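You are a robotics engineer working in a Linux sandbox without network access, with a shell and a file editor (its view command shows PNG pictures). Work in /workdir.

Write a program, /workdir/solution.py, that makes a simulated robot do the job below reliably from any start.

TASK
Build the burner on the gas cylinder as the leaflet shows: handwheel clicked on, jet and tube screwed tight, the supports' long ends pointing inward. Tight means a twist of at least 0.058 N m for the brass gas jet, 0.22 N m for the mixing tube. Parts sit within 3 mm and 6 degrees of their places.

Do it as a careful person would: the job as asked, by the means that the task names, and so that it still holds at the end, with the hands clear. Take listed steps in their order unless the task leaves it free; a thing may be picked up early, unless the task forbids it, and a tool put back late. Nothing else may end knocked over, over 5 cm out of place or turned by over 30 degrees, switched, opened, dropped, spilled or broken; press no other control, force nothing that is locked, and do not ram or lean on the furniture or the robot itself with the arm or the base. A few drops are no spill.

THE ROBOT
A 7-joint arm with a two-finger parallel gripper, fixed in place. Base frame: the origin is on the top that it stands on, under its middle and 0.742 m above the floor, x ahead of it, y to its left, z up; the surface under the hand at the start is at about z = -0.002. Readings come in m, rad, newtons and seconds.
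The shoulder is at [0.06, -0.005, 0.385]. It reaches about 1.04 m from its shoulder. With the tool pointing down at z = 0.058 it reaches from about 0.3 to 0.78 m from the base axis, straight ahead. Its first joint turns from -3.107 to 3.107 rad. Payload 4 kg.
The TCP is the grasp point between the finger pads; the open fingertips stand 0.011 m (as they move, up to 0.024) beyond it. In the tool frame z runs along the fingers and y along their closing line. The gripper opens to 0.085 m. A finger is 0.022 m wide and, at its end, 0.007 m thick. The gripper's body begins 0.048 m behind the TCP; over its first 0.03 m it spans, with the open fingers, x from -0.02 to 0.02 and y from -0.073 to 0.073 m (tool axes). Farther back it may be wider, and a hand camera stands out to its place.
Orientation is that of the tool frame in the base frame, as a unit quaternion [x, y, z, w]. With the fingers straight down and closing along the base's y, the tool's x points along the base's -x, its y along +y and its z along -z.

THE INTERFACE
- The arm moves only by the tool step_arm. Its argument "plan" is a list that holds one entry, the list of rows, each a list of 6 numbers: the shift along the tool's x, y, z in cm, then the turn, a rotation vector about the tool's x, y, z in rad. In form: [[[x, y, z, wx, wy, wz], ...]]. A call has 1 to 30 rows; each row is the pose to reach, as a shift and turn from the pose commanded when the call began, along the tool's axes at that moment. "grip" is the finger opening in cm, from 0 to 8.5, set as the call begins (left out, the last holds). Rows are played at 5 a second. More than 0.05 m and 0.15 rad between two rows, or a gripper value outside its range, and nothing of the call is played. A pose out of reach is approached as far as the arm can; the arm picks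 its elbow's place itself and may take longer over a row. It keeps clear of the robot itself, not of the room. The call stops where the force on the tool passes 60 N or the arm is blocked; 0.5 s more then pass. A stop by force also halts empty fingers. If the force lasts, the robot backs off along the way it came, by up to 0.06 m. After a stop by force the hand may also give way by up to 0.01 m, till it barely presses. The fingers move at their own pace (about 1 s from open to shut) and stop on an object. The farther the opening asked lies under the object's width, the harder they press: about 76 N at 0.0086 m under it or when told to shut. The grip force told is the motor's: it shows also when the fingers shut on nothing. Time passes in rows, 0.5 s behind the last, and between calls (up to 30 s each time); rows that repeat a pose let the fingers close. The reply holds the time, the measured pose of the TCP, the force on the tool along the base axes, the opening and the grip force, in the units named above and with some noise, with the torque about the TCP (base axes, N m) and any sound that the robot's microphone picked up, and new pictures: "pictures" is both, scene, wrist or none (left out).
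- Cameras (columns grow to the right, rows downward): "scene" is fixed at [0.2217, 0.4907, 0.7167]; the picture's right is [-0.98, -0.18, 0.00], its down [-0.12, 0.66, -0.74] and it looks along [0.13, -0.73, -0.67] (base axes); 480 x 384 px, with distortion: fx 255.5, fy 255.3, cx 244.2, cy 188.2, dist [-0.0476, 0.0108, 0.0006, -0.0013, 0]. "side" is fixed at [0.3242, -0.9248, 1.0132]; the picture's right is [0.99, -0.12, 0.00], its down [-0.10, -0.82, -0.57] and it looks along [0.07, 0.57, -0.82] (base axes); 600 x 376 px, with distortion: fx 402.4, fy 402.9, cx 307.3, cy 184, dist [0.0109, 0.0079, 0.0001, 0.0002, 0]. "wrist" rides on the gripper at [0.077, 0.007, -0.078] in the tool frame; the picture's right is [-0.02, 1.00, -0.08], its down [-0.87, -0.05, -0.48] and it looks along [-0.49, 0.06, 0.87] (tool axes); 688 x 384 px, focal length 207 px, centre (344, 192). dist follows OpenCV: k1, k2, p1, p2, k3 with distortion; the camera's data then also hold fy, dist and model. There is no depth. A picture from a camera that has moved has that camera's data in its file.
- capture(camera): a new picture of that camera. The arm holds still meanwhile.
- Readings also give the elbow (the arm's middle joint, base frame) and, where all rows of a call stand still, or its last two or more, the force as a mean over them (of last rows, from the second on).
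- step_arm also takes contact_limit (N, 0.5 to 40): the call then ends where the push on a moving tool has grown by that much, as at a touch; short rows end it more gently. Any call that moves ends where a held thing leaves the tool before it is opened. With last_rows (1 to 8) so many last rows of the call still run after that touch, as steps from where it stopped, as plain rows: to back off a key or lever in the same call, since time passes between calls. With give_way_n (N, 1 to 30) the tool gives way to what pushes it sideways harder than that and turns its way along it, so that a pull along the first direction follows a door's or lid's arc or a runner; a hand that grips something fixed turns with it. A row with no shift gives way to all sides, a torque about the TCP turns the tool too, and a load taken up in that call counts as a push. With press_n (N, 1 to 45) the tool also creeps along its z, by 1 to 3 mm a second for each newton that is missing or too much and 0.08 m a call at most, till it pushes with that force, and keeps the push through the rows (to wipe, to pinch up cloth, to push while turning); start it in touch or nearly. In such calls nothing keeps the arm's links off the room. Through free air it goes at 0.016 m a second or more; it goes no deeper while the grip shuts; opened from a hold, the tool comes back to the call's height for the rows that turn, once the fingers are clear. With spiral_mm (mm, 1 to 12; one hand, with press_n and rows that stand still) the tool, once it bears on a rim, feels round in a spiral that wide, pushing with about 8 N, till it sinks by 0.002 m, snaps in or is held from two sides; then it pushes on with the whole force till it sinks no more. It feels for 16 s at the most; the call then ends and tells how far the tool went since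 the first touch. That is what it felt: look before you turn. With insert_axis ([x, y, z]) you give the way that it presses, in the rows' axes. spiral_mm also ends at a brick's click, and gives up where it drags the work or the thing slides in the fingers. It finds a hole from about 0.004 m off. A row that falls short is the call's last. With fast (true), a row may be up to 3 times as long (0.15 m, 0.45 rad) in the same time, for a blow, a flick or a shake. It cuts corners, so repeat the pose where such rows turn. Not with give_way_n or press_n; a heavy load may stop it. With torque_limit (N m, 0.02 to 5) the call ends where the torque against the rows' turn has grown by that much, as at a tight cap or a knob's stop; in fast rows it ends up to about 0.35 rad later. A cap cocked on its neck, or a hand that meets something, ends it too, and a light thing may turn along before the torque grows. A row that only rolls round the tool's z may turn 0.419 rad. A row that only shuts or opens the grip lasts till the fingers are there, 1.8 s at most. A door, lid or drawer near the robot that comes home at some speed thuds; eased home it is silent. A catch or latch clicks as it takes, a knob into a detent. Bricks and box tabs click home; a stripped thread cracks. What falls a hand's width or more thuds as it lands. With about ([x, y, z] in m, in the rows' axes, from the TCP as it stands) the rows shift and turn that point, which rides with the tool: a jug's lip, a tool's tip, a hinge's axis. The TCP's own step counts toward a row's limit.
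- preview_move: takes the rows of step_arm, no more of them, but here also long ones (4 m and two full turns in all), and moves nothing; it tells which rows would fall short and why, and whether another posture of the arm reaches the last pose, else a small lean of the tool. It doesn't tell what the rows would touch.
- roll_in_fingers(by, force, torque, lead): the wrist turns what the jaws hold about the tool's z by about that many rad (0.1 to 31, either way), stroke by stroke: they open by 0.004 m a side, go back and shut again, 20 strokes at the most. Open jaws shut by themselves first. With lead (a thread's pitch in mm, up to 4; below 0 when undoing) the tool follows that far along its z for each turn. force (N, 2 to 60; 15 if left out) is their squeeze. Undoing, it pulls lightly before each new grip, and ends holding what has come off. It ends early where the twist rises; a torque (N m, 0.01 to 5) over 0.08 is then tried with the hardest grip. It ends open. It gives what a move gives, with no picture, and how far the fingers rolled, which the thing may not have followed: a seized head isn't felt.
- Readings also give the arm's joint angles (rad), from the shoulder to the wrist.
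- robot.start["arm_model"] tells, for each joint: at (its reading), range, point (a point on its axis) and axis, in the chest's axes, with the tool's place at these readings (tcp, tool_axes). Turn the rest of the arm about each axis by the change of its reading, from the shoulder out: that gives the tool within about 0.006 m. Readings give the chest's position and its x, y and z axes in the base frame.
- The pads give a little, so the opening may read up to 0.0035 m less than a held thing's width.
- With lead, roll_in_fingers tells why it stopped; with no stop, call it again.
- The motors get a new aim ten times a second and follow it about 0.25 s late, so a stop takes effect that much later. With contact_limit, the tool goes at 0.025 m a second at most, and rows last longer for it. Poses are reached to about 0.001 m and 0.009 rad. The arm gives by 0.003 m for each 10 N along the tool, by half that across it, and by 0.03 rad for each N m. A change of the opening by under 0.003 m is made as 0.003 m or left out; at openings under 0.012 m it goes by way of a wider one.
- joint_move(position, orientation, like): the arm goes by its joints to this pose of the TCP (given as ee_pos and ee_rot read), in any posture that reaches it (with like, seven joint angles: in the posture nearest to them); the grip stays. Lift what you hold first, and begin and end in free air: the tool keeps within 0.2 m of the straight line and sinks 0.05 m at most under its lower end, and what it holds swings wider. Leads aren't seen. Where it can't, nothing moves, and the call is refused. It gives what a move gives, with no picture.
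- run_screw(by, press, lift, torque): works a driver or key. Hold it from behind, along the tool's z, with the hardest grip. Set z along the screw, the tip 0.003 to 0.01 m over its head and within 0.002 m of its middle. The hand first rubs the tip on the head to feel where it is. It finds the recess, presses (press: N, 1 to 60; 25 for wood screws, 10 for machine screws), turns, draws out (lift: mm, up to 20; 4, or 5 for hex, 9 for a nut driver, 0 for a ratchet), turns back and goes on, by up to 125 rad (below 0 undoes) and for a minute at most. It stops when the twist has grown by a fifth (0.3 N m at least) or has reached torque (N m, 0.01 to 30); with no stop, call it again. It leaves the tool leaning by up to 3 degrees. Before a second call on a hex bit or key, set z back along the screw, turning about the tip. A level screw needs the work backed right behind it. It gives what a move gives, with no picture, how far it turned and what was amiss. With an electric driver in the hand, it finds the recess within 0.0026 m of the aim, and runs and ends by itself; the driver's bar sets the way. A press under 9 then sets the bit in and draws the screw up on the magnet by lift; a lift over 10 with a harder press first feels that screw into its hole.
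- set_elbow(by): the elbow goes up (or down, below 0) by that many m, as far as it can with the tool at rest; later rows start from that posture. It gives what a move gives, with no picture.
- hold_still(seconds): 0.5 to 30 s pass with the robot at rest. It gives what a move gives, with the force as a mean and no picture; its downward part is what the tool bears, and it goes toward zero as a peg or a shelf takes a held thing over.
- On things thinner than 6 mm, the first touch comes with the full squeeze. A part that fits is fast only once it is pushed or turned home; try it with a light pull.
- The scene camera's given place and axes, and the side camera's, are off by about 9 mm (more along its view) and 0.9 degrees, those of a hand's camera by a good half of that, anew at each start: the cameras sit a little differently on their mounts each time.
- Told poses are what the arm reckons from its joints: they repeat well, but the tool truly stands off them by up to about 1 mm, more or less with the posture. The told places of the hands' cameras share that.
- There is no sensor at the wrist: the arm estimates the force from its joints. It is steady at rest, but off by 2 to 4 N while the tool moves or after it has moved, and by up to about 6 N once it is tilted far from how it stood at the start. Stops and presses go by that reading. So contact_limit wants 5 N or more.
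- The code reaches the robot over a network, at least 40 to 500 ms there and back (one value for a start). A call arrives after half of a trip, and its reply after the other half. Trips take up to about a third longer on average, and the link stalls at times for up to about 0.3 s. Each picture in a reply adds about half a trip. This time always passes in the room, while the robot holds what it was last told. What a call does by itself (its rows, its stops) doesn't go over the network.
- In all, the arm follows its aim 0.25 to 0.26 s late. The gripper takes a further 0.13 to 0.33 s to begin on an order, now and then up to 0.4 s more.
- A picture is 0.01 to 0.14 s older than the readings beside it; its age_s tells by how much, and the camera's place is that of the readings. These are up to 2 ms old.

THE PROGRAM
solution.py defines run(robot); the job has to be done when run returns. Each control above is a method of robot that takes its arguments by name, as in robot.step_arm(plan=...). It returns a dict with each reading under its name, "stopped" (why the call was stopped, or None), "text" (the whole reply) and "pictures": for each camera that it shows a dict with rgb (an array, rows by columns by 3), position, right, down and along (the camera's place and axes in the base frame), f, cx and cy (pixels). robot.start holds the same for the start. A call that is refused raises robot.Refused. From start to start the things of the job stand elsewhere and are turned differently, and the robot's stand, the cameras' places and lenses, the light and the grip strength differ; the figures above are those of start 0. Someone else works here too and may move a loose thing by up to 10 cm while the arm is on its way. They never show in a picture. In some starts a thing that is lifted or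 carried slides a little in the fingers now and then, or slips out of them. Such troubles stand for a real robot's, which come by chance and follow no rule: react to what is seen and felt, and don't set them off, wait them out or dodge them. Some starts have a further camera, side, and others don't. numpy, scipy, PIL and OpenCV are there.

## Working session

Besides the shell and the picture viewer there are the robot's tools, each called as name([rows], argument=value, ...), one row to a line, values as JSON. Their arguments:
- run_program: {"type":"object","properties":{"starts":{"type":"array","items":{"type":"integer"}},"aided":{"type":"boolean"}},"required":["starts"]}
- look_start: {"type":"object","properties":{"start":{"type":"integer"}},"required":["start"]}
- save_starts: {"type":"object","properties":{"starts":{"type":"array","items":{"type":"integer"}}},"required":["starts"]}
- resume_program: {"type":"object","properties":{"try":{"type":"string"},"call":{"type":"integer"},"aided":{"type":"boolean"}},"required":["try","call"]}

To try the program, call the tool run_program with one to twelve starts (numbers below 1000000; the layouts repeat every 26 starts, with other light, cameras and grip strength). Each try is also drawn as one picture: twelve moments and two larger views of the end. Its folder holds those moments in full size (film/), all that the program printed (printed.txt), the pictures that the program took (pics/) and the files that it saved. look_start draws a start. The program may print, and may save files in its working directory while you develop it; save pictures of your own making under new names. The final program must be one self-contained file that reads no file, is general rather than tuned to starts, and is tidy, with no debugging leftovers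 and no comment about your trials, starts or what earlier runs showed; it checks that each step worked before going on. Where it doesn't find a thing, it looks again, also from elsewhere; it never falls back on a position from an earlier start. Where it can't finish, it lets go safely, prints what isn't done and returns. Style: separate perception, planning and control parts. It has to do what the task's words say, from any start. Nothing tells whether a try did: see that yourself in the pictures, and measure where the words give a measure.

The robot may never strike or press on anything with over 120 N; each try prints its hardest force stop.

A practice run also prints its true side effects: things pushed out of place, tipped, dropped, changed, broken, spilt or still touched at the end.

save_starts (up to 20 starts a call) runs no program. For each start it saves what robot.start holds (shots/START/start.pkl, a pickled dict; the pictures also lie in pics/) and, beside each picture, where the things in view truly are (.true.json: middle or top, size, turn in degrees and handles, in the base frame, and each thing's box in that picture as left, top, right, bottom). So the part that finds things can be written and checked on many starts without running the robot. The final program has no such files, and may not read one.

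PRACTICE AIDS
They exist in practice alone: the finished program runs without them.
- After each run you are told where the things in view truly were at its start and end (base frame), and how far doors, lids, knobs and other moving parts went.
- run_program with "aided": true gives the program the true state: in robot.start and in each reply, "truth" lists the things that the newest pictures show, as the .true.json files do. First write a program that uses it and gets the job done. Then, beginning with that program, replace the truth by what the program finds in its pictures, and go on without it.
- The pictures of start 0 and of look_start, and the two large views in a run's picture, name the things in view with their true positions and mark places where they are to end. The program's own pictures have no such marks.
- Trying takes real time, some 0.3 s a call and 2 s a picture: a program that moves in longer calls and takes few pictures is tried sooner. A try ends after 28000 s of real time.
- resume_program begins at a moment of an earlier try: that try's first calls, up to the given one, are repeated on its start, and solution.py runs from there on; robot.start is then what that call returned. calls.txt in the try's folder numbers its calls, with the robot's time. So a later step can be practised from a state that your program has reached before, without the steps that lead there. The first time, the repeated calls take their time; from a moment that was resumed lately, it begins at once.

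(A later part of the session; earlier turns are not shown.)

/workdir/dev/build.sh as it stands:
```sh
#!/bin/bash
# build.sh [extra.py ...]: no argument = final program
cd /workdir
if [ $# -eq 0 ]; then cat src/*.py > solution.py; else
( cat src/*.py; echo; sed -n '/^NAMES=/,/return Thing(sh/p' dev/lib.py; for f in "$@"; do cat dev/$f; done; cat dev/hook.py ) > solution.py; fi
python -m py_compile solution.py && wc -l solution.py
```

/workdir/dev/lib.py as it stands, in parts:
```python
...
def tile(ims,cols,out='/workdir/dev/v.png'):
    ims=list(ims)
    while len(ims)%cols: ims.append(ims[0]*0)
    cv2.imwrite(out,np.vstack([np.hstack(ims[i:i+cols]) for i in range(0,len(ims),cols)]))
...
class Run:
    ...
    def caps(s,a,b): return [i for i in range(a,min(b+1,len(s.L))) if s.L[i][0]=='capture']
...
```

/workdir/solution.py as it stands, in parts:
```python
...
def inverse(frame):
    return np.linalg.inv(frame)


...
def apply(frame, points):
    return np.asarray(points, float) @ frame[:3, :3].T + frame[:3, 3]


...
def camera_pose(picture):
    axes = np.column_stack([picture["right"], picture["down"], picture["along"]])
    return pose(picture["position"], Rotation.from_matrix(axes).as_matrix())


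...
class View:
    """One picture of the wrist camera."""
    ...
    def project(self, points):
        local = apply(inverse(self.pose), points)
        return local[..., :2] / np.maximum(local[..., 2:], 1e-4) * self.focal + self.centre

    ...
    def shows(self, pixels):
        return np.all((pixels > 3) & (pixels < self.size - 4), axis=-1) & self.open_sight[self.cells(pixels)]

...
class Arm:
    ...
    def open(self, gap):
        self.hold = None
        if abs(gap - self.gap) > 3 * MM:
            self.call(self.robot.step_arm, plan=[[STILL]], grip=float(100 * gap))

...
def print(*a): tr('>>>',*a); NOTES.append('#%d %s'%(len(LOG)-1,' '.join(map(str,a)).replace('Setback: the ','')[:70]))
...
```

```bash
cd /workdir; cat src/a_head.py src/b_solids.py
```

```text
"""Builds the picnic burner on its gas cylinder.

The file has five parts: geometry (small helpers and the shapes of the things), perception
(finding and measuring things with the wrist camera), planning (postures, clearances, grasps),
control (moving the arm) and the job itself. Lengths are in metres and angles in radians;
poses are 4 x 4 matrices in the base frame unless their name says otherwise.
"""
import collections
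import contextlib
import copy
import functools
import itertools

import cv2
import numpy as np
from scipy import ndimage
from scipy.linalg import expm
from scipy.sparse.csgraph import dijkstra
from scipy.spatial.transform import Rotation

# ======================================================================================
# Geometry
# ======================================================================================

MM = 0.001
DEG = np.pi / 180
EX, EY, EZ = np.eye(3)


def first(row):
    return row[0]


def norm(v):
    return np.linalg.norm(v, axis=-1)


def unit(v):
    v = np.asarray(v, float)
    return v / np.maximum(norm(v), 1e-12)[..., None]


def wrap(angle):
    return (angle + np.pi) % (2 * np.pi) - np.pi


def ramp(value, zero, one):
    return np.clip((value - zero) / (one - zero), 0, 1)


def heading(angle):
    """The level unit vector at this angle from the x axis."""
    return np.array([np.cos(angle), np.sin(angle), 0.0])


def azimuth(v):
    return np.arctan2(v[1], v[0])


def angle_between(a, b):
    return np.arccos(np.clip(unit(a) @ unit(b), -1, 1))


def rotation(vector):
    return cv2.Rodrigues(np.asarray(vector, float))[0]


def rotation_vector(matrix):
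    return Rotation.from_matrix(matrix).as_rotvec()


def pose(position=(0, 0, 0), axes=None):
    result = np.eye(4)
    result[:3, 3] = position
    if axes is not None:
        result[:3, :3] = axes
    return result


def axes_from(z, x_hint):
    """Right-handed axes with the given z, and x as near to the hint as can be."""
    z = unit(z)
    y = unit(np.cross(z, x_hint))
    return np.column_stack([np.cross(y, z), y, z])


def inverse(frame):
    return np.linalg.inv(frame)


def sized(frame, scale):
    """The frame with its axes stretched: the frame of a thing carries the thing's size."""
    return frame @ np.diag([scale, scale, scale, 1.0])


def size_of(frame):
    return norm(frame[:3, 0])


def rigid(frame):
    return sized(frame, 1 / size_of(frame))


def apply(frame, points):
    return np.asarray(points, float) @ frame[:3, :3].T + frame[:3, 3]


def shifted(frame, offset):
    return pose(frame[:3, 3] + offset, frame[:3, :3])


def turned(frame, vector, about=None):
    """The frame turned by a rotation vector about a point (its own origin if left out)."""
    about = frame[:3, 3] if about is None else about
    turn = rotation(vector)
    return pose(about + turn @ (frame[:3, 3] - about), turn @ frame[:3, :3])


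def difference(start, end):
    """The shift and the rotation vector that lead from one pose to another."""
    return end[:3, 3] - start[:3, 3], rotation_vector(rigid(end)[:3, :3] @ rigid(start)[:3, :3].T)


def straight_path(start, end, step, turn_step):
    """Evenly spaced poses after start, up to and including end."""
    shift, turn = difference(start, end)
    count = int(np.ceil(max(norm(shift) / step, norm(turn) / turn_step, 1)))
    return [shifted(turned(start, turn * k / count), shift * k / count) for k in range(1, count + 1)]


def around(count):
    """So many angles, evenly spread over a full turn."""
    return np.arange(count) * 2 * np.pi / count


def lattice(*spans):
    """All offsets on a grid; each span is a direction, how far to go both ways, and the step."""
    offsets = np.zeros((1, 3))
    for direction, reach, step in spans:
        row = np.outer(np.arange(-round(reach / step), round(reach / step) + 1) * step, direction)
        offsets = (offsets[:, None] + row).reshape(-1, 3)
    return offsets


SKIN = 0.2 * MM  # solids are this much smaller for sight tests, so that they don't hide their own edges


def inset(polygon, by):
    """A counter-clockwise polygon with its sides moved inward."""
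    sides = unit(np.roll(polygon, -1, axis=0) - polygon)
    inward = np.column_stack([-sides[:, 1], sides[:, 0]])
    before = np.roll(inward, 1, axis=0)
    return polygon + by * (inward + before) / (1 + np.sum(inward * before, axis=1))[:, None]


def polygon_distance(points, polygon):
    """How far points in a plane lie outside a polygon (below 0 inside)."""
    sides = np.roll(polygon, -1, axis=0) - polygon
    x, y = points[..., :1] - polygon[:, 0], points[..., 1:] - polygon[:, 1]
    share = np.clip((x * sides[:, 0] + y * sides[:, 1]) / np.sum(sides ** 2, axis=1), 0, 1)
    gap = np.hypot(x - share * sides[:, 0], y - share * sides[:, 1]).min(axis=-1)
    crossed = ((y >= 0) != (y >= sides[:, 1])) & ((x * sides[:, 1] < y * sides[:, 0]) == (sides[:, 1] > 0))
    return np.where(crossed.sum(axis=-1) % 2, -gap, gap)


def line_samples(start, end, spacing):
    """Points along a line, short of its ends, with the line's direction."""
    count = max(1, int(round(norm(end - start) / spacing)))
    share = (np.arange(count) + 1) / (count + 1)
    return start + share[:, None] * (end - start), np.tile(unit(end - start), (count, 1))


class Turned:
    """A solid of revolution about z. The profile is (radius, height) in mm, counter-clockwise."""

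    def __init__(self, profile, place=None, smooth=()):
        self.profile = np.array(profile, float) * MM
        self.place = np.eye(4) if place is None else place
        self.smooth = smooth
        self.core = inset(self.profile, SKIN)
        self.core[self.profile[:, 0] == 0, 0] = 0
        self.corners = np.array([r * heading(angle) + z * EZ for r, z in self.profile for angle in around(16)])

    def distance(self, points):
        return polygon_distance(np.stack([norm(points[..., :2]) + 1e-9, points[..., 2]], axis=-1), self.profile)

    def edges(self, eye, spacing):
        """The rims, and the lines along which the walls turn away from the eye."""
        for k, (radius, height) in enumerate(self.profile):
            if radius > 0 and k not in self.smooth:
                angles = np.linspace(0, 2 * np.pi, max(8, int(2 * np.pi * radius / spacing)), endpoint=False)
                cos, sin = np.cos(angles), np.sin(angles)
                yield (np.column_stack([radius * cos, radius * sin, height + 0 * cos]),
                       np.column_stack([-sin, cos, 0 * cos]))
        for (r0, z0), (r1, z1) in zip(self.profile, np.roll(self.profile, -1, axis=0)):
            if z1 - z0 < SKIN:
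                continue
            cosine = (r0 + (r1 - r0) / (z1 - z0) * (eye[2] - z0)) / max(norm(eye[:2]), 1e-9)
            for side in (1, -1) if abs(cosine) < 1 else ():
                outward = heading(azimuth(eye) + side * np.arccos(cosine))
                yield line_samples(r0 * outward + z0 * EZ, r1 * outward + z1 * EZ, spacing)

    def hides(self, points, eye):
        """Which of the lines from the points to the eye pass through the solid."""
        (r0, z0), (dr, dz) = self.core.T, (np.roll(self.core, -1, axis=0) - self.core).T
        start, way = points[:, None, :], (eye - points)[:, None, :]
        level, slope = dz * r0 + dr * (start[..., 2] - z0), dr * way[..., 2]
        a = dz ** 2 * np.sum(way[..., :2] ** 2, -1) - slope ** 2
        b = dz ** 2 * np.sum(start[..., :2] * way[..., :2], -1) - level * slope
        c = dz ** 2 * np.sum(start[..., :2] ** 2, -1) - level ** 2
        root = np.sqrt(np.maximum(b * b - a * c, 0))
        hidden = np.zeros(len(points), bool)
        for side in (1, -1):
            share = (side * root - b) / np.where(np.abs(a) < 1e-30, 1e-30, a)
            hit = start + share[..., None] * way
            r, z = norm(hit[..., :2]) - r0, hit[..., 2] - z0
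            along = (r * dr + z * dz) / (dr ** 2 + dz ** 2)
            on_wall = (np.abs(r * dz - z * dr) < 1e-6 * np.hypot(dr, dz)) & (along >= 0) & (along <= 1)
            hidden |= np.any(on_wall & (share > 0) & (share < 1), axis=1)
        return hidden


class Prism:
    """A convex outline in x and y (mm, counter-clockwise), drawn out between two heights."""

    def __init__(self, outline, bottom, top, place=None, plain=()):
        self.outline = np.array(outline, float) * MM
        self.heights = bottom * MM, top * MM
        self.place = np.eye(4) if place is None else place
        self.plain = plain
        sides = unit(np.roll(self.outline, -1, axis=0) - self.outline)
        self.normals = np.vstack([np.column_stack([sides[:, 1], -sides[:, 0], 0 * sides[:, 0]]), EZ, -EZ])
        self.offsets = np.r_[np.sum(self.normals[:-2, :2] * self.outline, axis=1), top * MM, -bottom * MM]
        self.corners = np.array([(x, y, z) for x, y in self.outline for z in self.heights])

    def distance(self, points):
        aside = polygon_distance(points[..., :2], self.outline)
        beyond = np.maximum(self.heights[0] - points[..., 2], points[..., 2] - self.heights[1])
        return np.where((aside > 0) & (beyond > 0), np.hypot(aside, beyond), np.maximum(aside, beyond))

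    def edges(self, eye, spacing):
        for k, (a, b) in enumerate(zip(self.outline, np.roll(self.outline, -1, axis=0))):
            yield line_samples(np.r_[a, self.heights[0]], np.r_[a, self.heights[1]], spacing)
            for height in () if k in self.plain else self.heights:
                yield line_samples(np.r_[a, height], np.r_[b, height], spacing)

    def hides(self, points, eye):
        room = self.offsets - SKIN - points @ self.normals.T
        rate = (eye - points) @ self.normals.T
        share = room / np.where(np.abs(rate) < 1e-12, 1e-12, rate)
        return np.where(rate < 0, share, 0).max(axis=1) < np.where(rate >= 0, share, 1).min(axis=1)


class Mouth:
    """The outline (mm) of an opening in a level face."""

    def __init__(self, outline, height, place=None):
        self.corners = np.array([(x, y, height) for x, y in outline]) * MM
        self.place = np.eye(4) if place is None else place

    def distance(self, points):
        return np.full(points.shape[:-1], np.inf)

    def edges(self, eye, spacing):
        return [line_samples(a, b, spacing) for a, b in zip(self.corners, np.roll(self.corners, -1, axis=0))]

    def hides(self, points, eye):
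        return np.zeros(len(points), bool)


class Shape:
    """A rigid thing made of solids, which knows the edges that it shows to an eye."""

    def __init__(self, *solids):
        self.solids = solids
        self.hulls = [apply(solid.place, solid.corners) for solid in solids]
        self.corners = np.vstack(self.hulls)
        self.middle = (self.corners.min(axis=0) + self.corners.max(axis=0)) / 2
        self.reach = norm(self.corners - self.middle).max()

    def distance(self, points):
        return np.min([solid.distance(apply(inverse(solid.place), points)) for solid in self.solids], axis=0)

    def filling(self):
        """About a hundred points spread through the shape."""
        points = self.middle + lattice(*[(axis, self.reach, self.reach / 16) for axis in rotation((0.3, 0.2, 0.1))])
        points = points[self.distance(points) < 0]
        return points[np.linspace(0, len(points) - 1, 100).astype(int)]

    def hides(self, points, eye):
        hidden = np.zeros(len(points), bool)
        for solid in self.solids:
            local = inverse(solid.place)
            hidden |= solid.hides(apply(local, points), apply(local, eye))
        return hidden

    def edges(self, eye, spacing):
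        """Points on the visible edges, and the edges' directions there."""
        points, directions = [], []
        for solid in self.solids:
            for p, d in solid.edges(apply(inverse(solid.place), eye), spacing):
                points.append(apply(solid.place, p))
                directions.append(d @ solid.place[:3, :3].T)
        points, directions = np.vstack(points), np.vstack(directions)
        shown = ~self.hides(points, eye)
        return points[shown], directions[shown]


def rectangle(x0, x1, y0, y1):
    return [(x0, y0), (x1, y0), (x1, y1), (x0, y1)]
```

```bash
cd /workdir; cat src/d_views.py
```

```text
# ======================================================================================
# Perception
# ======================================================================================

EDGE_CONTRAST = 12.0  # grey levels per pixel at which an edge counts half
EDGE_BINS = 12
WINDOWS = (3, 2, 1.5, 1.2)  # how many pixels off a fit looks for edges, round by round
WIDE_WINDOWS = (16, 12, 8, 5, 3, 2)


def tool_pose(reading):
    return pose(reading["ee_pos"], Rotation.from_quat(reading["ee_rot"]).as_matrix())


def camera_pose(picture):
    axes = np.column_stack([picture["right"], picture["down"], picture["along"]])
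    return pose(picture["position"], Rotation.from_matrix(axes).as_matrix())


def blur(image, sigma):
    return cv2.GaussianBlur(image.astype(np.float32), (0, 0), sigma)


def vivid(rgb):
    """The picture with its colours doubled, so that things stand out from grain and shadows."""
    colours = rgb.astype(np.float32)
    return 2 * colours - colours.mean(axis=2, keepdims=True)


def tones_of(rgb):
    """Per pixel, as logarithms: red over green, green over blue, and brightness."""
    red, green, blue = np.log(rgb.astype(np.float32) + 8).transpose(2, 0, 1)
    return np.dstack([red - green, green - blue, (red + green + blue) / 3])


def edge_maps(image):
    """How much of an edge each pixel shows (0 to 255), for each direction of the edge's normal."""
    smooth = blur(image, 0.6)
    gx, gy = (cv2.Sobel(smooth, cv2.CV_32F, *order) / 8 for order in ((1, 0), (0, 1)))
    xx, xy, yy = (gx * gx).sum(axis=2), (gx * gy).sum(axis=2), (gy * gy).sum(axis=2)
    maps = []
    for angle in around(EDGE_BINS).astype(np.float32):
        across = np.maximum((xx - yy) * np.cos(angle) + 2 * xy * np.sin(angle), 0)
        maps.append(blur(255 * across ** 2 / (xx + yy + 1e-3) / (xx + yy + EDGE_CONTRAST ** 2), 0.6))
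    return np.array(maps).astype(np.uint8)


def edge_bin(normals):
    return np.round(azimuth(normals.T) / np.pi * EDGE_BINS).astype(int) % EDGE_BINS


class Camera:
    """Where the wrist camera sits on the hand: as told, and as measured."""

    def __init__(self, reading, picture):
        self.told_mount = inverse(tool_pose(reading)) @ camera_pose(picture)
        self.mount = self.told_mount.copy()


class View:
    """One picture of the wrist camera."""

    def __init__(self, picture, camera, gap):
        self.camera, self.gap = camera, gap
        self.tool = camera_pose(picture) @ inverse(camera.told_mount)
        self.focal = picture["f"]
        self.centre = np.array([picture["cx"], picture["cy"]]) - 0.5
        self.rgb = np.asarray(picture["rgb"])
        self.size = np.array(self.rgb.shape[1::-1])
        self.vivid = vivid(self.rgb)
        self.tones = tones_of(blur(self.rgb, 0.7))
        self.edge_maps = edge_maps(self.vivid)
        self.tint = None  # in a search: how much each pixel has of the colour that is looked for

    @property
    def pose(self):
        return self.tool @ self.camera.mount

    @property
    def eye(self):
        return self.pose[:3, 3]

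    def open_sight(self):
        """The pixels that the hand doesn't cover."""
        return ~self.cover([apply(self.tool, hull) for hull in finger_hulls(self.gap)])

    def cover(self, hulls, margin=2):
        """The pixels covered by convex bodies, with a margin."""
        mask = np.zeros(self.size[::-1], np.uint8)
        for hull in hulls:
            depth = (hull - self.eye) @ self.pose[:3, 2:3] - 5 * MM
            ahead = depth[:, 0] > 0
            if ahead.any():
                share = depth[ahead, None] / (depth[ahead, None] - depth[~ahead])
                cut = hull[ahead, None] * (1 - share) + hull[~ahead] * share
                pixels = self.project(np.vstack([hull[ahead], *cut]))
                cv2.fillConvexPoly(mask, cv2.convexHull(np.round(pixels).astype(np.int32)), 1)
        return cv2.dilate(mask, np.ones((2 * margin + 1,) * 2, np.uint8)) > 0

    def past(self, things):
        """The view with these things blanked out."""
        view = copy.copy(self)
        view.open_sight = self.open_sight & ~self.cover([hull for thing in things for hull in thing.hulls()])
        return view

    def coarser(self, factor):
        """The view with the edges that a picture so many times smaller would show."""
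        view = copy.copy(self)
        if factor > 1.2:
            small = cv2.resize(self.vivid, (self.size / factor).astype(int), interpolation=cv2.INTER_AREA)
            view.edge_maps = np.array([cv2.resize(edges, self.size) for edges in edge_maps(small)])
        return view

    def pixel(self, point):
        """The width of a pixel at this point."""
        return norm(self.eye - point) / self.focal

    def project(self, points):
        local = apply(inverse(self.pose), points)
        return local[..., :2] / np.maximum(local[..., 2:], 1e-4) * self.focal + self.centre

    def cells(self, pixels):
        """Row and column indices of the pixels, clamped to the picture."""
        index = np.round(np.clip(pixels, 0, self.size - 1)).astype(int)
        return index[..., 1], index[..., 0]

    def shows(self, pixels):
        return np.all((pixels > 3) & (pixels < self.size - 4), axis=-1) & self.open_sight[self.cells(pixels)]

    def outline(self, shape, frame, spacing=2.5):
        """Points on a shape's visible edges, about so many pixels apart, with their pixels and normals."""
        pixel = self.pixel(frame[:3, 3])
        points, directions = shape.edges(apply(np.linalg.inv(frame), self.eye), spacing * pixel)
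        points = apply(frame, points)
        pixels = self.project(points)
        along = self.project(points + pixel * directions @ frame[:3, :3].T) - pixels
        broadside = norm(along) > 0.25
        return points[broadside], pixels[broadside], unit(along[broadside, ::-1] * (1, -1))

    def nearest_edges(self, pixels, normals, window):
        """How far along each normal the likeliest edge lies, in pixels, and how clear it is (0 to 1)."""
        offsets = np.arange(-window - 1, window + 1.01, 0.25)
        across = pixels[:, None] + offsets[:, None] * normals[:, None]
        along = normals[:, None, ::-1] * (1, -1)
        profile = np.mean([cv2.remap(self.vivid, (across + k * along).astype(np.float32), None, cv2.INTER_CUBIC)
                           for k in (-1, 0, 1)], axis=0)
        slope = 4 * norm(ndimage.gaussian_filter1d(profile, 2, axis=1, order=1))
        before, here, after, offsets = slope[:, :-2], slope[:, 1:-1], slope[:, 2:], offsets[1:-1]
        peaks = (here >= before) & (here > after) & (np.abs(offsets) <= window)
        merit = peaks * here / (here + 2 * EDGE_CONTRAST) * np.exp(-(offsets / window) ** 2)
        best = np.arange(len(pixels)), merit.argmax(axis=1)
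        before, here, after = before[best], here[best], after[best]
        fine = 0.125 * np.clip((before - after) / (before - 2 * here + after - 1e-6), -1, 1)
        return offsets[best[1]] + fine, peaks[best] * here ** 2 / (here ** 2 + EDGE_CONTRAST ** 2)


def slide(direction, spread):
    """A freedom of a fit: a shift of about that spread."""
    move = np.zeros((4, 4))
    move[:3, 3] = np.asarray(direction) * spread
    return move


def swing(axis, about, spread):
    """A freedom of a fit: a turn of about that spread."""
    move = np.zeros((4, 4))
    move[:3, :3] = np.cross(np.eye(3), axis) * spread
    move[:3, 3] = -move[:3, :3] @ about
    return move


def swell(about, spread):
    """A freedom of a fit: a change of size by about that share."""
    move = np.zeros((4, 4))
    move[:3] = np.column_stack([np.eye(3), -about]) * spread
    return move


def scan(shape, frames, offsets, views, own=False):
    """Tries every frame at every offset; gives each frame's best match and its place, best first.

    own says that the shape belongs to the hand, which then doesn't count as covering it.
    """
    results = []
    for frame in frames:
        total, count, filled = np.zeros((3, len(offsets)))
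        for view in views:
            points, _, normals = view.outline(shape, frame, spacing=3.5)
            pixels = view.project(points + offsets[:, None])
            shown = own | view.shows(pixels)
            total += np.sum(view.edge_maps[(edge_bin(normals), *view.cells(pixels))] * shown, axis=1) / 255
            count += 0.7 * shown.sum(axis=1) + 0.3 * len(points)
            if view.tint is not None:
                pixels = view.project(apply(frame, shape.filling[::3]) + offsets[:, None])
                filled += view.tint[view.cells(pixels)].mean(axis=1) / len(views)
        match = total / np.maximum(count, 1) + 0.4 * filled
        results.append((match.max(), shifted(frame, offsets[match.argmax()])))
    return sorted(results, key=lambda result: -result[0])


def pixel_shifts(view, points, directions, moves):
    """For each move, by how many pixels it shifts the points along their directions in the picture."""
    pixels = view.project(points)
    return [np.sum((view.project(points + 1e-3 * apply(move, points)) - pixels) * directions, axis=1) / 1e-3
            for move in moves]


def moved(frame, moves, amounts):
    return expm(np.tensordot(amounts, moves, 1)) @ frame


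def edge_equations(shape, frame, view, window, moves, own=False):
    """One row for each edge point: its shift in pixels under each move, its miss, and its weight."""
    points, pixels, normals = view.outline(shape, frame)
    shown = own | view.shows(pixels)
    if not shown.any():
        return np.zeros((0, len(moves) + 2))
    return np.column_stack([*pixel_shifts(view, points[shown], normals[shown], moves),
                            *view.nearest_edges(pixels[shown], normals[shown], window)])


def robust_step(equations, window, so_far):
    """How much of each move meets the equations best, stray edges aside; all moves tend to zero."""
    rows = np.vstack(equations)
    shifts, misses, clarity = rows[:, :-2], rows[:, -2], rows[:, -1]
    step = np.zeros(len(so_far))
    for tolerance in window * np.array([2, 1, 0.6, 0.45, 0.45, 0.45]):
        weights = clarity / (1 + ((misses - shifts @ step) / tolerance) ** 2) ** 2
        step = np.linalg.solve(shifts.T @ (shifts * weights[:, None]) + np.eye(len(step)),
                               shifts.T @ (weights * misses) - so_far)
    return step


def fit(shape, frame, views, moves, windows=WINDOWS):
    """Moves the frame, within the given freedoms, until the shape's edges lie on those in the views."""
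    so_far = np.zeros(len(moves))
    for window in windows:
        step = robust_step([edge_equations(shape, frame, view, window, moves) for view in views], window, so_far)
        so_far += step
        frame = moved(frame, moves, step)
    return frame


def agreement(shape, frame, views, own=False):
    """The share of the shape's visible edges that the views bear out."""
    rows = np.vstack([edge_equations(shape, frame, view, 1.5, [], own) for view in views])
    return np.sum(rows[:, 1] * np.exp(-(rows[:, 0] / 0.8) ** 2)) / (len(rows) + 8)


def calibrate(camera, views, valve=None, windows=(3, 2, 2, 1.5, 1.2, 1.2)):
    """Corrects the camera's mount on the finger pads and, if given, on the valve, whose frame it returns."""
    eye = camera.mount[:3, 3]
    mount_moves = [slide(axis, 5 * MM) for axis in np.eye(3)] + [swing(axis, eye, 0.5 * DEG) for axis in np.eye(3)]
    valve_moves = [] if valve is None else valve_freedoms(valve)
    so_far = np.zeros(6 + len(valve_moves))
    for window in windows:
        equations = []
        for view in views:
            moves = [-view.tool @ move @ inverse(view.tool) for move in mount_moves]
            fixed = [0 * move for move in valve_moves]
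            rows = edge_equations(pads(view.gap), view.tool, view, window, moves + fixed, own=True)
            rows[:, -1] /= len(views)
            equations.append(rows)
            if valve is not None:
                equations.append(edge_equations(VALVE, valve, view, window, moves + valve_moves))
        step = robust_step(equations, window, so_far)
        so_far += step
        camera.mount = moved(camera.mount, mount_moves, step[:6])
        if valve is not None:
            valve = moved(valve, valve_moves, step[6:])
    return valve


def valve_freedoms(valve):
    origin = valve[:3, 3]
    return [slide(axis, 10 * MM) for axis in np.eye(3)] + [swing(EZ, origin, 5 * DEG), swell(origin, 0.03)]


def calibrate_on_pads(camera, views):
    """A first correction of the camera's mount, from where the pads appear."""
    offsets = lattice(*[(axis, 14 * MM, 1 * MM) for axis in camera.mount[:3, :2].T],
                      (camera.mount[:3, 2], 18 * MM, 2 * MM))
    found = []
    for view in views:
        match, frame = scan(pads(view.gap), [view.tool], offsets @ view.tool[:3, :3].T, [view], own=True)[0]
        found.append(apply(inverse(view.tool), frame[:3, 3]))
    camera.mount = shifted(camera.mount, -np.median(found, axis=0))
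    calibrate(camera, views)
```

```bash
cd /workdir; cat src/e_scene.py src/h_known.py src/k_kin.py
```

```text
class Thing:
    """Something in the room, with the room to leave round it; a part on the burner has its seat."""

    def __init__(self, shape, frame, margin=0.0, part=None, seat=None):
        self.shape, self.frame, self.margin, self.part, self.seat = shape, frame, margin, part, seat

    @property
    def middle(self):
        return apply(self.frame, self.shape.middle)

    def hulls(self):
        return [apply(self.frame, hull) for hull in self.shape.hulls]

    def distance(self, points):
        return self.shape.distance(apply(inverse(self.frame), points)) - self.margin

    def hides(self, points, eye):
        local = inverse(self.frame)
        return self.shape.hides(apply(local, points), apply(local, eye))


class Palette:
    """The colours of the wooden table and of the dull room in this light, and cues measured against them."""

    def __init__(self, views):
        tones = np.vstack([view.tones[view.open_sight][::7] for view in views])
        hues = tones[tones[:, 2] > np.percentile(tones[:, 2], 15), :2]
        warmth = hues @ (2, 1)
        self.room, self.table = (np.median(hues[np.abs(warmth - level) < 0.05], axis=0)
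                                 for level in np.percentile(warmth, (15, 95)))
        for _ in range(5):
            wooden = self.woodiness(hues) > WOOD_SHARE
            self.room, self.table = np.median(hues[~wooden], axis=0), np.median(hues[wooden], axis=0)

    def woodiness(self, tones):
        """0 for the room's colour, 1 for the table's."""
        way = (self.table - self.room) * (4, 1)
        return (tones[..., :2] - self.room) @ way / ((self.table - self.room) @ way)

    def likeness(self, colour, tones, ground):
        """How much the tones look like this colour against the ground, from 0 to 1."""
        redder, yellower, lighter = (tones - ground).transpose(2, 0, 1)
        dull = ramp(self.woodiness(tones), 0.75, 0.4)
        cues = {"red": ramp(redder, 0.15, 0.4),
                "brass": np.maximum(ramp(yellower - 0.8 * redder, 0.03, 0.25), 0.7 * ramp(lighter, 0.1, 0.5)),
                "steel": dull,
                "black": dull * ramp(lighter, 0.15, -0.15),
                "wood": ramp(norm(np.dstack([2 * redder, 2 * yellower, np.maximum(lighter, 0)])), 0.06, 0.2)}
        return cues[colour]


class Chart:
    """A square grid over the table, on which level planes are drawn as seen from straight above."""

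    def __init__(self, middle, reach, cell):
        self.corner, self.cell, self.count = np.asarray(middle)[:2] - reach, cell, int(2 * reach / cell)

    def points(self, cells, height):
        """The points at (column, row) cells."""
        flat = self.corner + np.asarray(cells) * self.cell
        return np.concatenate([flat, np.full(flat.shape[:-1] + (1,), height)], axis=-1)

    def cells(self, points):
        """Row and column indices of the points, clamped to the chart."""
        index = np.clip(np.round((points[..., :2] - self.corner) / self.cell), 0, self.count - 1).astype(int)
        return index[..., 1], index[..., 0]

    def grid(self, height):
        return self.points(np.dstack(np.meshgrid(*[np.arange(self.count)] * 2)), height)

    @staticmethod
    def draw(view, image, grid):
        """The image laid on a grid of points, and which of them the view shows."""
        pixels = view.project(grid)
        return cv2.remap(image.astype(np.float32), pixels.astype(np.float32), None, cv2.INTER_LINEAR), view.shows(pixels)

    def peaks(self, response, spacing, count, height):
        """The points with the strongest response, at least a spacing apart."""
        tops = (response > 0) & (response == ndimage.maximum_filter(response, int(2 * spacing / self.cell) + 1))
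        order = np.argsort(-response[tops])[:count]
        return self.points(np.argwhere(tops)[order, ::-1], height), response[tops][order]


WOOD_SHARE = 0.6
ROOM = Chart((0, 0), 1.4, 10 * MM)


def wood_votes(views, palette, height):
    """For each cell of the room's chart: 1 where the views show wood behind it, -1 where they don't."""
    total = count = 0
    for view in views:
        wood, shown = ROOM.draw(view, palette.woodiness(view.tones) > WOOD_SHARE, ROOM.grid(height))
        total, count = total + (2 * wood - 1) * shown, count + shown
    return total / np.maximum(count, 1)


def stencil(outline, rim):
    """A filter for the room's chart that wants no wood inside an outline, and wood in a rim round it."""
    reach = (np.ceil((np.abs(outline).max() + rim[1]) / ROOM.cell) + 0.6) * ROOM.cell
    distance = polygon_distance(Chart((0, 0), reach, ROOM.cell).grid(0.0)[..., :2] + 0.6 * ROOM.cell, outline)
    inside, beside = distance < 0, (distance > rim[0]) & (distance < rim[1])
    return beside / beside.sum() - 2 * inside / inside.sum()


def find_table(views, palette):
    """The corners of the table top under the robot, counter-clockwise."""
    votes, floor = wood_votes(views, palette, 0.0), ROOM.grid(0.0)[..., :2]
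    tries = []
    for angle in around(120)[:60]:
        outline = TABLE_TOP @ rotation(angle * EZ)[:2, :2].T
        response = cv2.filter2D(votes, -1, -stencil(outline, (0, 0.1)), borderType=cv2.BORDER_CONSTANT)
        response *= polygon_distance(floor, outline) < 0
        tries.append((response.max(), outline + floor.reshape(-1, 2)[response.argmax()]))
    near = polygon_distance(floor, max(tries, key=first)[1]) < 0.03
    top = ndimage.binary_opening(near & (votes > 0), iterations=3)
    return cv2.boxPoints(cv2.minAreaRect(floor[top].astype(np.float32))).astype(float)


def find_cylinder(views, palette, table):
    """The valve's frame, roughly, or None."""
    body, floor = 0.08 * np.column_stack([np.cos(around(16)), np.sin(around(16))]), ROOM.grid(0.0)
    response = cv2.filter2D(wood_votes(views, palette, 0.09), -1, stencil(body, (0.04, 0.08)))
    response *= (polygon_distance(floor[..., :2], table) < -0.08) & (norm(floor) > 0.2)
    offsets = lattice((EX, 57 * MM, 3 * MM), (EY, 57 * MM, 3 * MM), (EZ, 30 * MM, 7.5 * MM))
    rings = scan(RING, map(pose, ROOM.peaks(response, 0.05, 8, (FLANGE_HEIGHT - 8) * MM)[0]), offsets, views)
    for _, ring in rings[:2]:
        offsets = lattice((EX, 4 * MM, 2 * MM), (EY, 4 * MM, 2 * MM), (EZ, 6 * MM, 6 * MM))
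        match, frame = scan(VALVE, [turned(ring, angle * EZ) for angle in around(120)], offsets, views)[0]
        if match > 0.21:
            return fit(VALVE, frame, views, valve_freedoms(frame))
    return None


def measure_valve(camera, views, valve):
    """The valve's frame from views all round it, which also correct the camera's mount; None if it isn't there."""
    offsets = lattice((EX, 12 * MM, 2 * MM), (EY, 12 * MM, 2 * MM), (EZ, 27 * MM, 3 * MM))
    sizes = [sized(rigid(valve), scale) for scale in np.arange(0.93, 1.08, 0.02)]
    results = [(0.3, None, camera.mount)]
    for _, frame in scan(VALVE, sizes, offsets, views)[2::-1]:
        frame = calibrate(camera, views, frame)
        results.append((agreement(VALVE, frame, views), frame, camera.mount))
    _, valve, camera.mount = max(results, key=first)
    return valve


def wood_share(shape, frame, views, palette):
    """The share of the shape that would lie where the views show the bare table."""
    wooden = []
    for view in views:
        pixels = view.project(apply(frame, shape.filling))
        wooden.extend(palette.woodiness(view.tones[view.cells(pixels[view.shows(pixels)])]) > WOOD_SHARE)
    return np.mean(wooden) if wooden else 1.0


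def fit_leaflet(frame, views, palette, windows=(8, 5, 3, 2)):
    """The merit and the frame of the leaflet's stand, fitted from this frame."""
    origin = frame[:3, 3]
    moves = [slide(EX, 0.03), slide(EY, 0.03), slide(EZ, 2 * MM), swing(EZ, origin, 8 * DEG), swell(origin, 0.01)]
    frame = fit(LEAFLET, frame, views, moves, windows)
    growth = 0.5 * min(size_of(frame) - 1, 0.06)  # counts for the sheet's edge against the border printed on it
    return agreement(LEAFLET, frame, views) - wood_share(LEAFLET, frame, views, palette) + growth, frame


def find_leaflet(views, palette, table, things):
    """The frame of the leaflet's stand, or None."""
    votes, floor = wood_votes(views, palette, 0.0), ROOM.grid(0.0)
    votes[polygon_distance(floor[..., :2], table) > 0] *= 0.4
    for thing in things:
        votes[thing.distance(floor + 0.08 * EZ) < 0.02] = 0.5
    footprint = np.array(rectangle(-0.2, 0.2, -0.09, 0.09))
    tries = []
    for angle in around(72)[:36]:
        turn = rotation(angle * EZ)
        response = cv2.filter2D(votes, -1, stencil(footprint @ turn[:2, :2].T, (0.015, 0.04)))
        tries += [(strength, pose(spot, turn)) for spot, strength in zip(*ROOM.peaks(response, 0.05, 2, 0.0))]
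    frames = [sized(turned(frame, angle * EZ), 1.06) for _, frame in sorted(tries, key=first)[-8:] for angle in around(2)]
    _, rough = max((fit_leaflet(frame, views, palette, WIDE_WINDOWS) for frame in frames), key=first)
    frames = [rough @ expm(swell(-0.09 * EY, scale - size_of(rough))) for scale in np.arange(0.88, 1.13, 0.03)]
    merit, frame = max((fit_leaflet(frame, views, palette) for frame in frames), key=first)
    return frame if merit > 0.0 else None


def find_leaflet_again(frame, views, palette):
    """The frame of the leaflet's stand, which may have been nudged out of the given one."""
    stayed = fit_leaflet(frame, views, palette, (2,))[0]
    starts = [frame @ pose(offset, rotation(angle * DEG * EZ))
              for offset in lattice((EX, 0.04, 0.04), (EY, 0.05, 0.05)) for angle in (-12, 0, 12)]
    merit, nudged = max((fit_leaflet(start, views, palette, WIDE_WINDOWS) for start in starts), key=first)
    return nudged if merit > stayed + 0.1 else frame


class Scene:
    """What is known of the room."""

    def __init__(self):
        self.things = [Thing(ROBOT_STAND, pose())]
        self.palette = self.table = self.bounds = self.valve = self.leaflet = None
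        self.level = 0.0  # the table's height
        self.clarity = 1.0  # how well a thing in plain sight agrees with the pictures of this camera
        self.floor = 0.3  # the hand stays above this height, which is lowered once the tall things are known
        self.headroom = 0.0  # and this much higher on its longer ways

    def set_table(self, table):
        """Walls may stand at the table's edges, so the arm stays over the table or its own base."""
        base = np.array([(0.02 * EX + 0.13 * heading(angle))[:2] for angle in around(12)])
        self.table = table
        self.bounds = cv2.convexHull(np.vstack([inset(table, 0.01), base]).astype(np.float32))[:, 0].astype(float)

    def all(self, part):
        return [thing for thing in self.things if thing.part is part]

    def lacks(self, part):
        return len(self.all(part)) < KIT.count(part)

    def loose(self, part=None):
        """The parts, of one kind or of all, that aren't on a seat."""
        return [thing for thing in self.things if thing.part and part in (None, thing.part) and not thing.seat]

    def forget(self, things):
        self.things = [thing for thing in self.things if thing not in things]

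    def put(self, part, frame, seat=None):
        """Notes a part in this frame, in place of what its seat held."""
        self.forget([thing for thing in self.things if seat and thing.seat is seat])
        self.things.append(Thing(part.shape, frame, part=part, seat=seat))
        return self.things[-1]

    def distance(self, points, ignored=None, sight=0.1):
        """How far the points are from the things and the walls; things beyond the sight may be passed over."""
        distances = -polygon_distance(points[:, :2], self.bounds)
        for thing in self.things:
            near = norm(points - thing.middle) < thing.shape.reach + sight
            if thing is not ignored and near.any():
                distances[near] = np.minimum(distances[near], thing.distance(points[near]))
        return distances

    def taken(self, points):
        """Which of the points lie in a thing or off the table."""
        inside = [thing.distance(points) + thing.margin < MM for thing in self.things]
        return np.any(inside, axis=0) | (polygon_distance(points[:, :2], self.bounds) > 0)

    def relief(self, grid):
        """The height of the first surface below each point of a grid."""
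        points = grid.reshape(-1, 3).copy()
        falling = np.arange(len(points))
        while len(falling):
            room = np.minimum(self.distance(points[falling]), points[falling, 2] - self.level)
            points[falling, 2] -= np.where(room > 0.5 * MM, np.clip(room, 1.5 * MM, 0.05), room)
            falling = falling[room > 0.5 * MM]
        return points[:, 2].reshape(grid.shape[:-1])

    def hides(self, points, eye):
        """For each point, whether a thing other than those at the point stands between it and the eye."""
        return np.any([thing.hides(points, eye) & (thing.distance(points) > 0) & (norm(thing.middle - points) > 0.02)
                       for thing in self.things], axis=0)


# ======================================================================================
# Planning
# ======================================================================================

class Kinematics:
    """The arm's chain, built from the model that the robot reports."""

    def __init__(self, start):
        model = start["arm_model"]
        chest = np.array(start["chest position"])
        self.rest = np.array(model["at"])
        self.low, self.high = np.array(model["range"]).T
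        self.points = np.array(model["point"]) + chest
        self.axes = unit(model["axis"])
        tool_axes = Rotation.from_matrix(np.array(model["tool_axes"]).T).as_matrix()
        self.tool = pose(np.array(model["tcp"]) + chest, tool_axes)
        self.shoulder = self.points[1]
        self.upper_arm = norm(self.points[3] - self.points[1])
        self.forearm = norm(self.points[5] - self.points[3])
        self.hand = norm(self.tool[:3, 3] - self.points[5])

    def chain(self, joints):
        """The tool's pose, and a point on each joint's axis with its direction."""
        turn, shift = np.eye(3), np.zeros(3)
        points, axes = np.empty((7, 3)), np.empty((7, 3))
        for k in range(7):
            points[k], axes[k] = turn @ self.points[k] + shift, turn @ self.axes[k]
            turn = turn @ rotation(self.axes[k] * (joints[k] - self.rest[k]))
            shift = points[k] - turn @ self.points[k]
        return pose(shift, turn) @ self.tool, points, axes

    def follow(self, target, seed):
        """The joint angles near the seed that reach the target with the upper arm's roll kept, or None."""
        joints = np.array(seed, float)
        for _ in range(25 if self.elbow_angle(target) else 0):
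            tool, points, axes = self.chain(joints)
            shift, turn = difference(tool, target)
            error = np.r_[shift, 0.3 * turn]
            if norm(error) < 0.3 * MM:
                return joints if self.margin(joints) > 0.03 else None
            jacobian = np.vstack([np.cross(axes, tool[:3, 3] - points).T, 0.3 * axes.T]) * (1, 1, 0, 1, 1, 1, 1)
            step = jacobian.T @ np.linalg.solve(jacobian @ jacobian.T + 1e-5 * np.eye(6), error)
            joints += step * min(1.0, 0.5 / np.abs(step).max())
        return None

    def margin(self, joints):
        """How far the joints are from the nearest end of their ranges."""
        return min((joints - self.low).min(), (self.high - joints).min())

    def elbow_angle(self, target):
        """The bend of the elbow that the target asks for, or None beyond its range."""
        reach = norm(target[:3, 3] - self.hand * target[:3, 2] - self.shoulder)
        cosine = (reach ** 2 - self.upper_arm ** 2 - self.forearm ** 2) / (2 * self.upper_arm * self.forearm)
        return np.arccos(cosine) if np.cos(self.high[3] - 0.04) < cosine < np.cos(0.35) else None

    def postures(self, target, roll=0.0):
        """The elbow-up postures that reach the target, one for each way the wrist can bend.

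        A roll of the upper arm below 0 leans the elbow to the right, which it must near the pole on the robot's left.
        """
        elbow = self.elbow_angle(target)
        if elbow is None:
            return []
        wrist = target[:3, 3] - self.hand * target[:3, 2] - self.shoulder
        lean = np.arctan2(norm(wrist[:2]), wrist[2]) - np.arctan2(
            self.forearm * np.sin(elbow), self.upper_arm + self.forearm * np.cos(elbow))
        found = []
        for side in (1, -1):
            joints = np.array([azimuth(wrist), lean, 0, elbow, 0, 0, 0])
            tool, _, axes = self.chain(joints)
            hinge = side * unit(np.cross(tool[:3, 2], target[:3, 2]))
            joints[4] = np.arctan2(np.cross(axes[5], hinge) @ axes[4], axes[5] @ hinge)
            joints[5] = side * angle_between(tool[:3, 2], target[:3, 2])
            tool, _, axes = self.chain(joints)
            joints[6] = difference(tool, target)[1] @ axes[6]
            joints[2] = min(roll, -0.7 * ramp(azimuth(wrist), 0.8, 1.3))
            found.append(self.follow(target, joints))
        return sorted((joints for joints in found if joints is not None), key=lambda joints: abs(joints[4]))
```

```bash
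cd /workdir/dev; ./build.sh; awk 'length>120{print FILENAME":"FNR": "length}' ../src/*.py; python - <<'E'
import ast,re,collections
s=open('/workdir/solution.py').read(); t=ast.parse(s)
words=collections.Counter(n.id for n in ast.walk(t) if isinstance(n,ast.Name) and isinstance(n.ctx,ast.Load))+collections.Counter(n.attr for n in ast.walk(t) if isinstance(n,ast.Attribute) and isinstance(n.ctx,ast.Load))
for n in ast.walk(t):
    if isinstance(n,(ast.FunctionDef,ast.ClassDef)) and not words[n.name] and n.name[:2]!='__': print('unused def',n.name)
    if isinstance(n,ast.Name) and isinstance(n.ctx,ast.Store) and not words[n.id] and n.id!='_': print('unused name',n.id,n.lineno)
    if isinstance(n,ast.Attribute) and isinstance(n.ctx,ast.Store) and not words[n.attr]: print('unused attr',n.attr,n.lineno)
    if isinstance(n,ast.FunctionDef):
        ld={m.id for m in ast.walk(n) if isinstance(m,ast.Name) and isinstance(m.ctx,ast.Load)}
        for m in ast.walk(n):
            if isinstance(m,ast.Name) and isinstance(m.ctx,ast.Store) and m.id not in ld and m.id!='_': print('unused local',n.name,m.id)
        for a in n.args.args:
            if a.arg not in ld and a.arg!='self': print('unused arg',n.name,a.arg)
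print('nodoc',[n.name for n in ast.walk(t) if isinstance(n,ast.FunctionDef) and not ast.get_docstring(n) and n.end_lineno-n.lineno>3 and n.name!='__init__'])
E
cat > t83.py <<'E'
from lib import *
ims=[]
for f in sorted(glob.glob('../runs/030_*/states.pkl')+glob.glob('../runs/025_*/states.pkl')):
    R=Run(f.split('/')[2]); F=R.S[R.keys[0]]['leaflet']
    u,w=np.meshgrid(np.linspace(-.213,.213,320),np.linspace(1,0,200))
    best=None
    P=apply(F,np.dstack([u,-.096+.153*w,.267*w]))
    for k in R.caps(2,R.keys[0]):
        pic=R.L[k][2]['pictures']['wrist']; v=View.__new__(View); v.camera=R.cam; v.tool=camera_pose(pic)@inverse(R.cam.told_mount); v.focal=pic['f']; v.centre=np.array([pic['cx'],pic['cy']])-.5; v.size=np.array([688,384]); v.gap=.085
        px=v.project(P); sh=v.shows(px[::10,::10]).mean(); c=np.clip(px[[0,0,-1,-1],[0,-1,-1,0]],0,v.size).astype(np.float32); sc=sh**4*cv2.contourArea(c)
        if best is None or sc>best[0]: best=(sc,pic,px)
    im=cv2.remap(cv2.imdecode(best[1]['rgb'],1),best[2].astype(np.float32),None,cv2.INTER_CUBIC)[:,:,::-1].copy(); ims.append(im)
tile(ims,4)
E
python t83.py
```

```text
2292 solution.py
../src/c_things.py:134: 125
../src/e_scene.py:77: 121
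../src/e_scene.py:178: 122
../src/i_find.py:69: 124
../src/i_find.py:74: 121
../src/i_find.py:89: 127
../src/i_find.py:213: 121
../src/p_job.py:33: 126
../src/p_job.py:75: 121
../src/p_job.py:97: 123
unused def wrap
unused local calibrate_on_pads match
unused def run
unused arg edges eye
unused arg edges eye
unused arg hides eye
unused local seek views
unused arg seek views
nodoc ['pose', 'run', 'edges', 'hides', 'hides', 'blocked', 'hop', 'views_of', 'pick', 'put_on', 'tighten', 'do_step', 'build']
```

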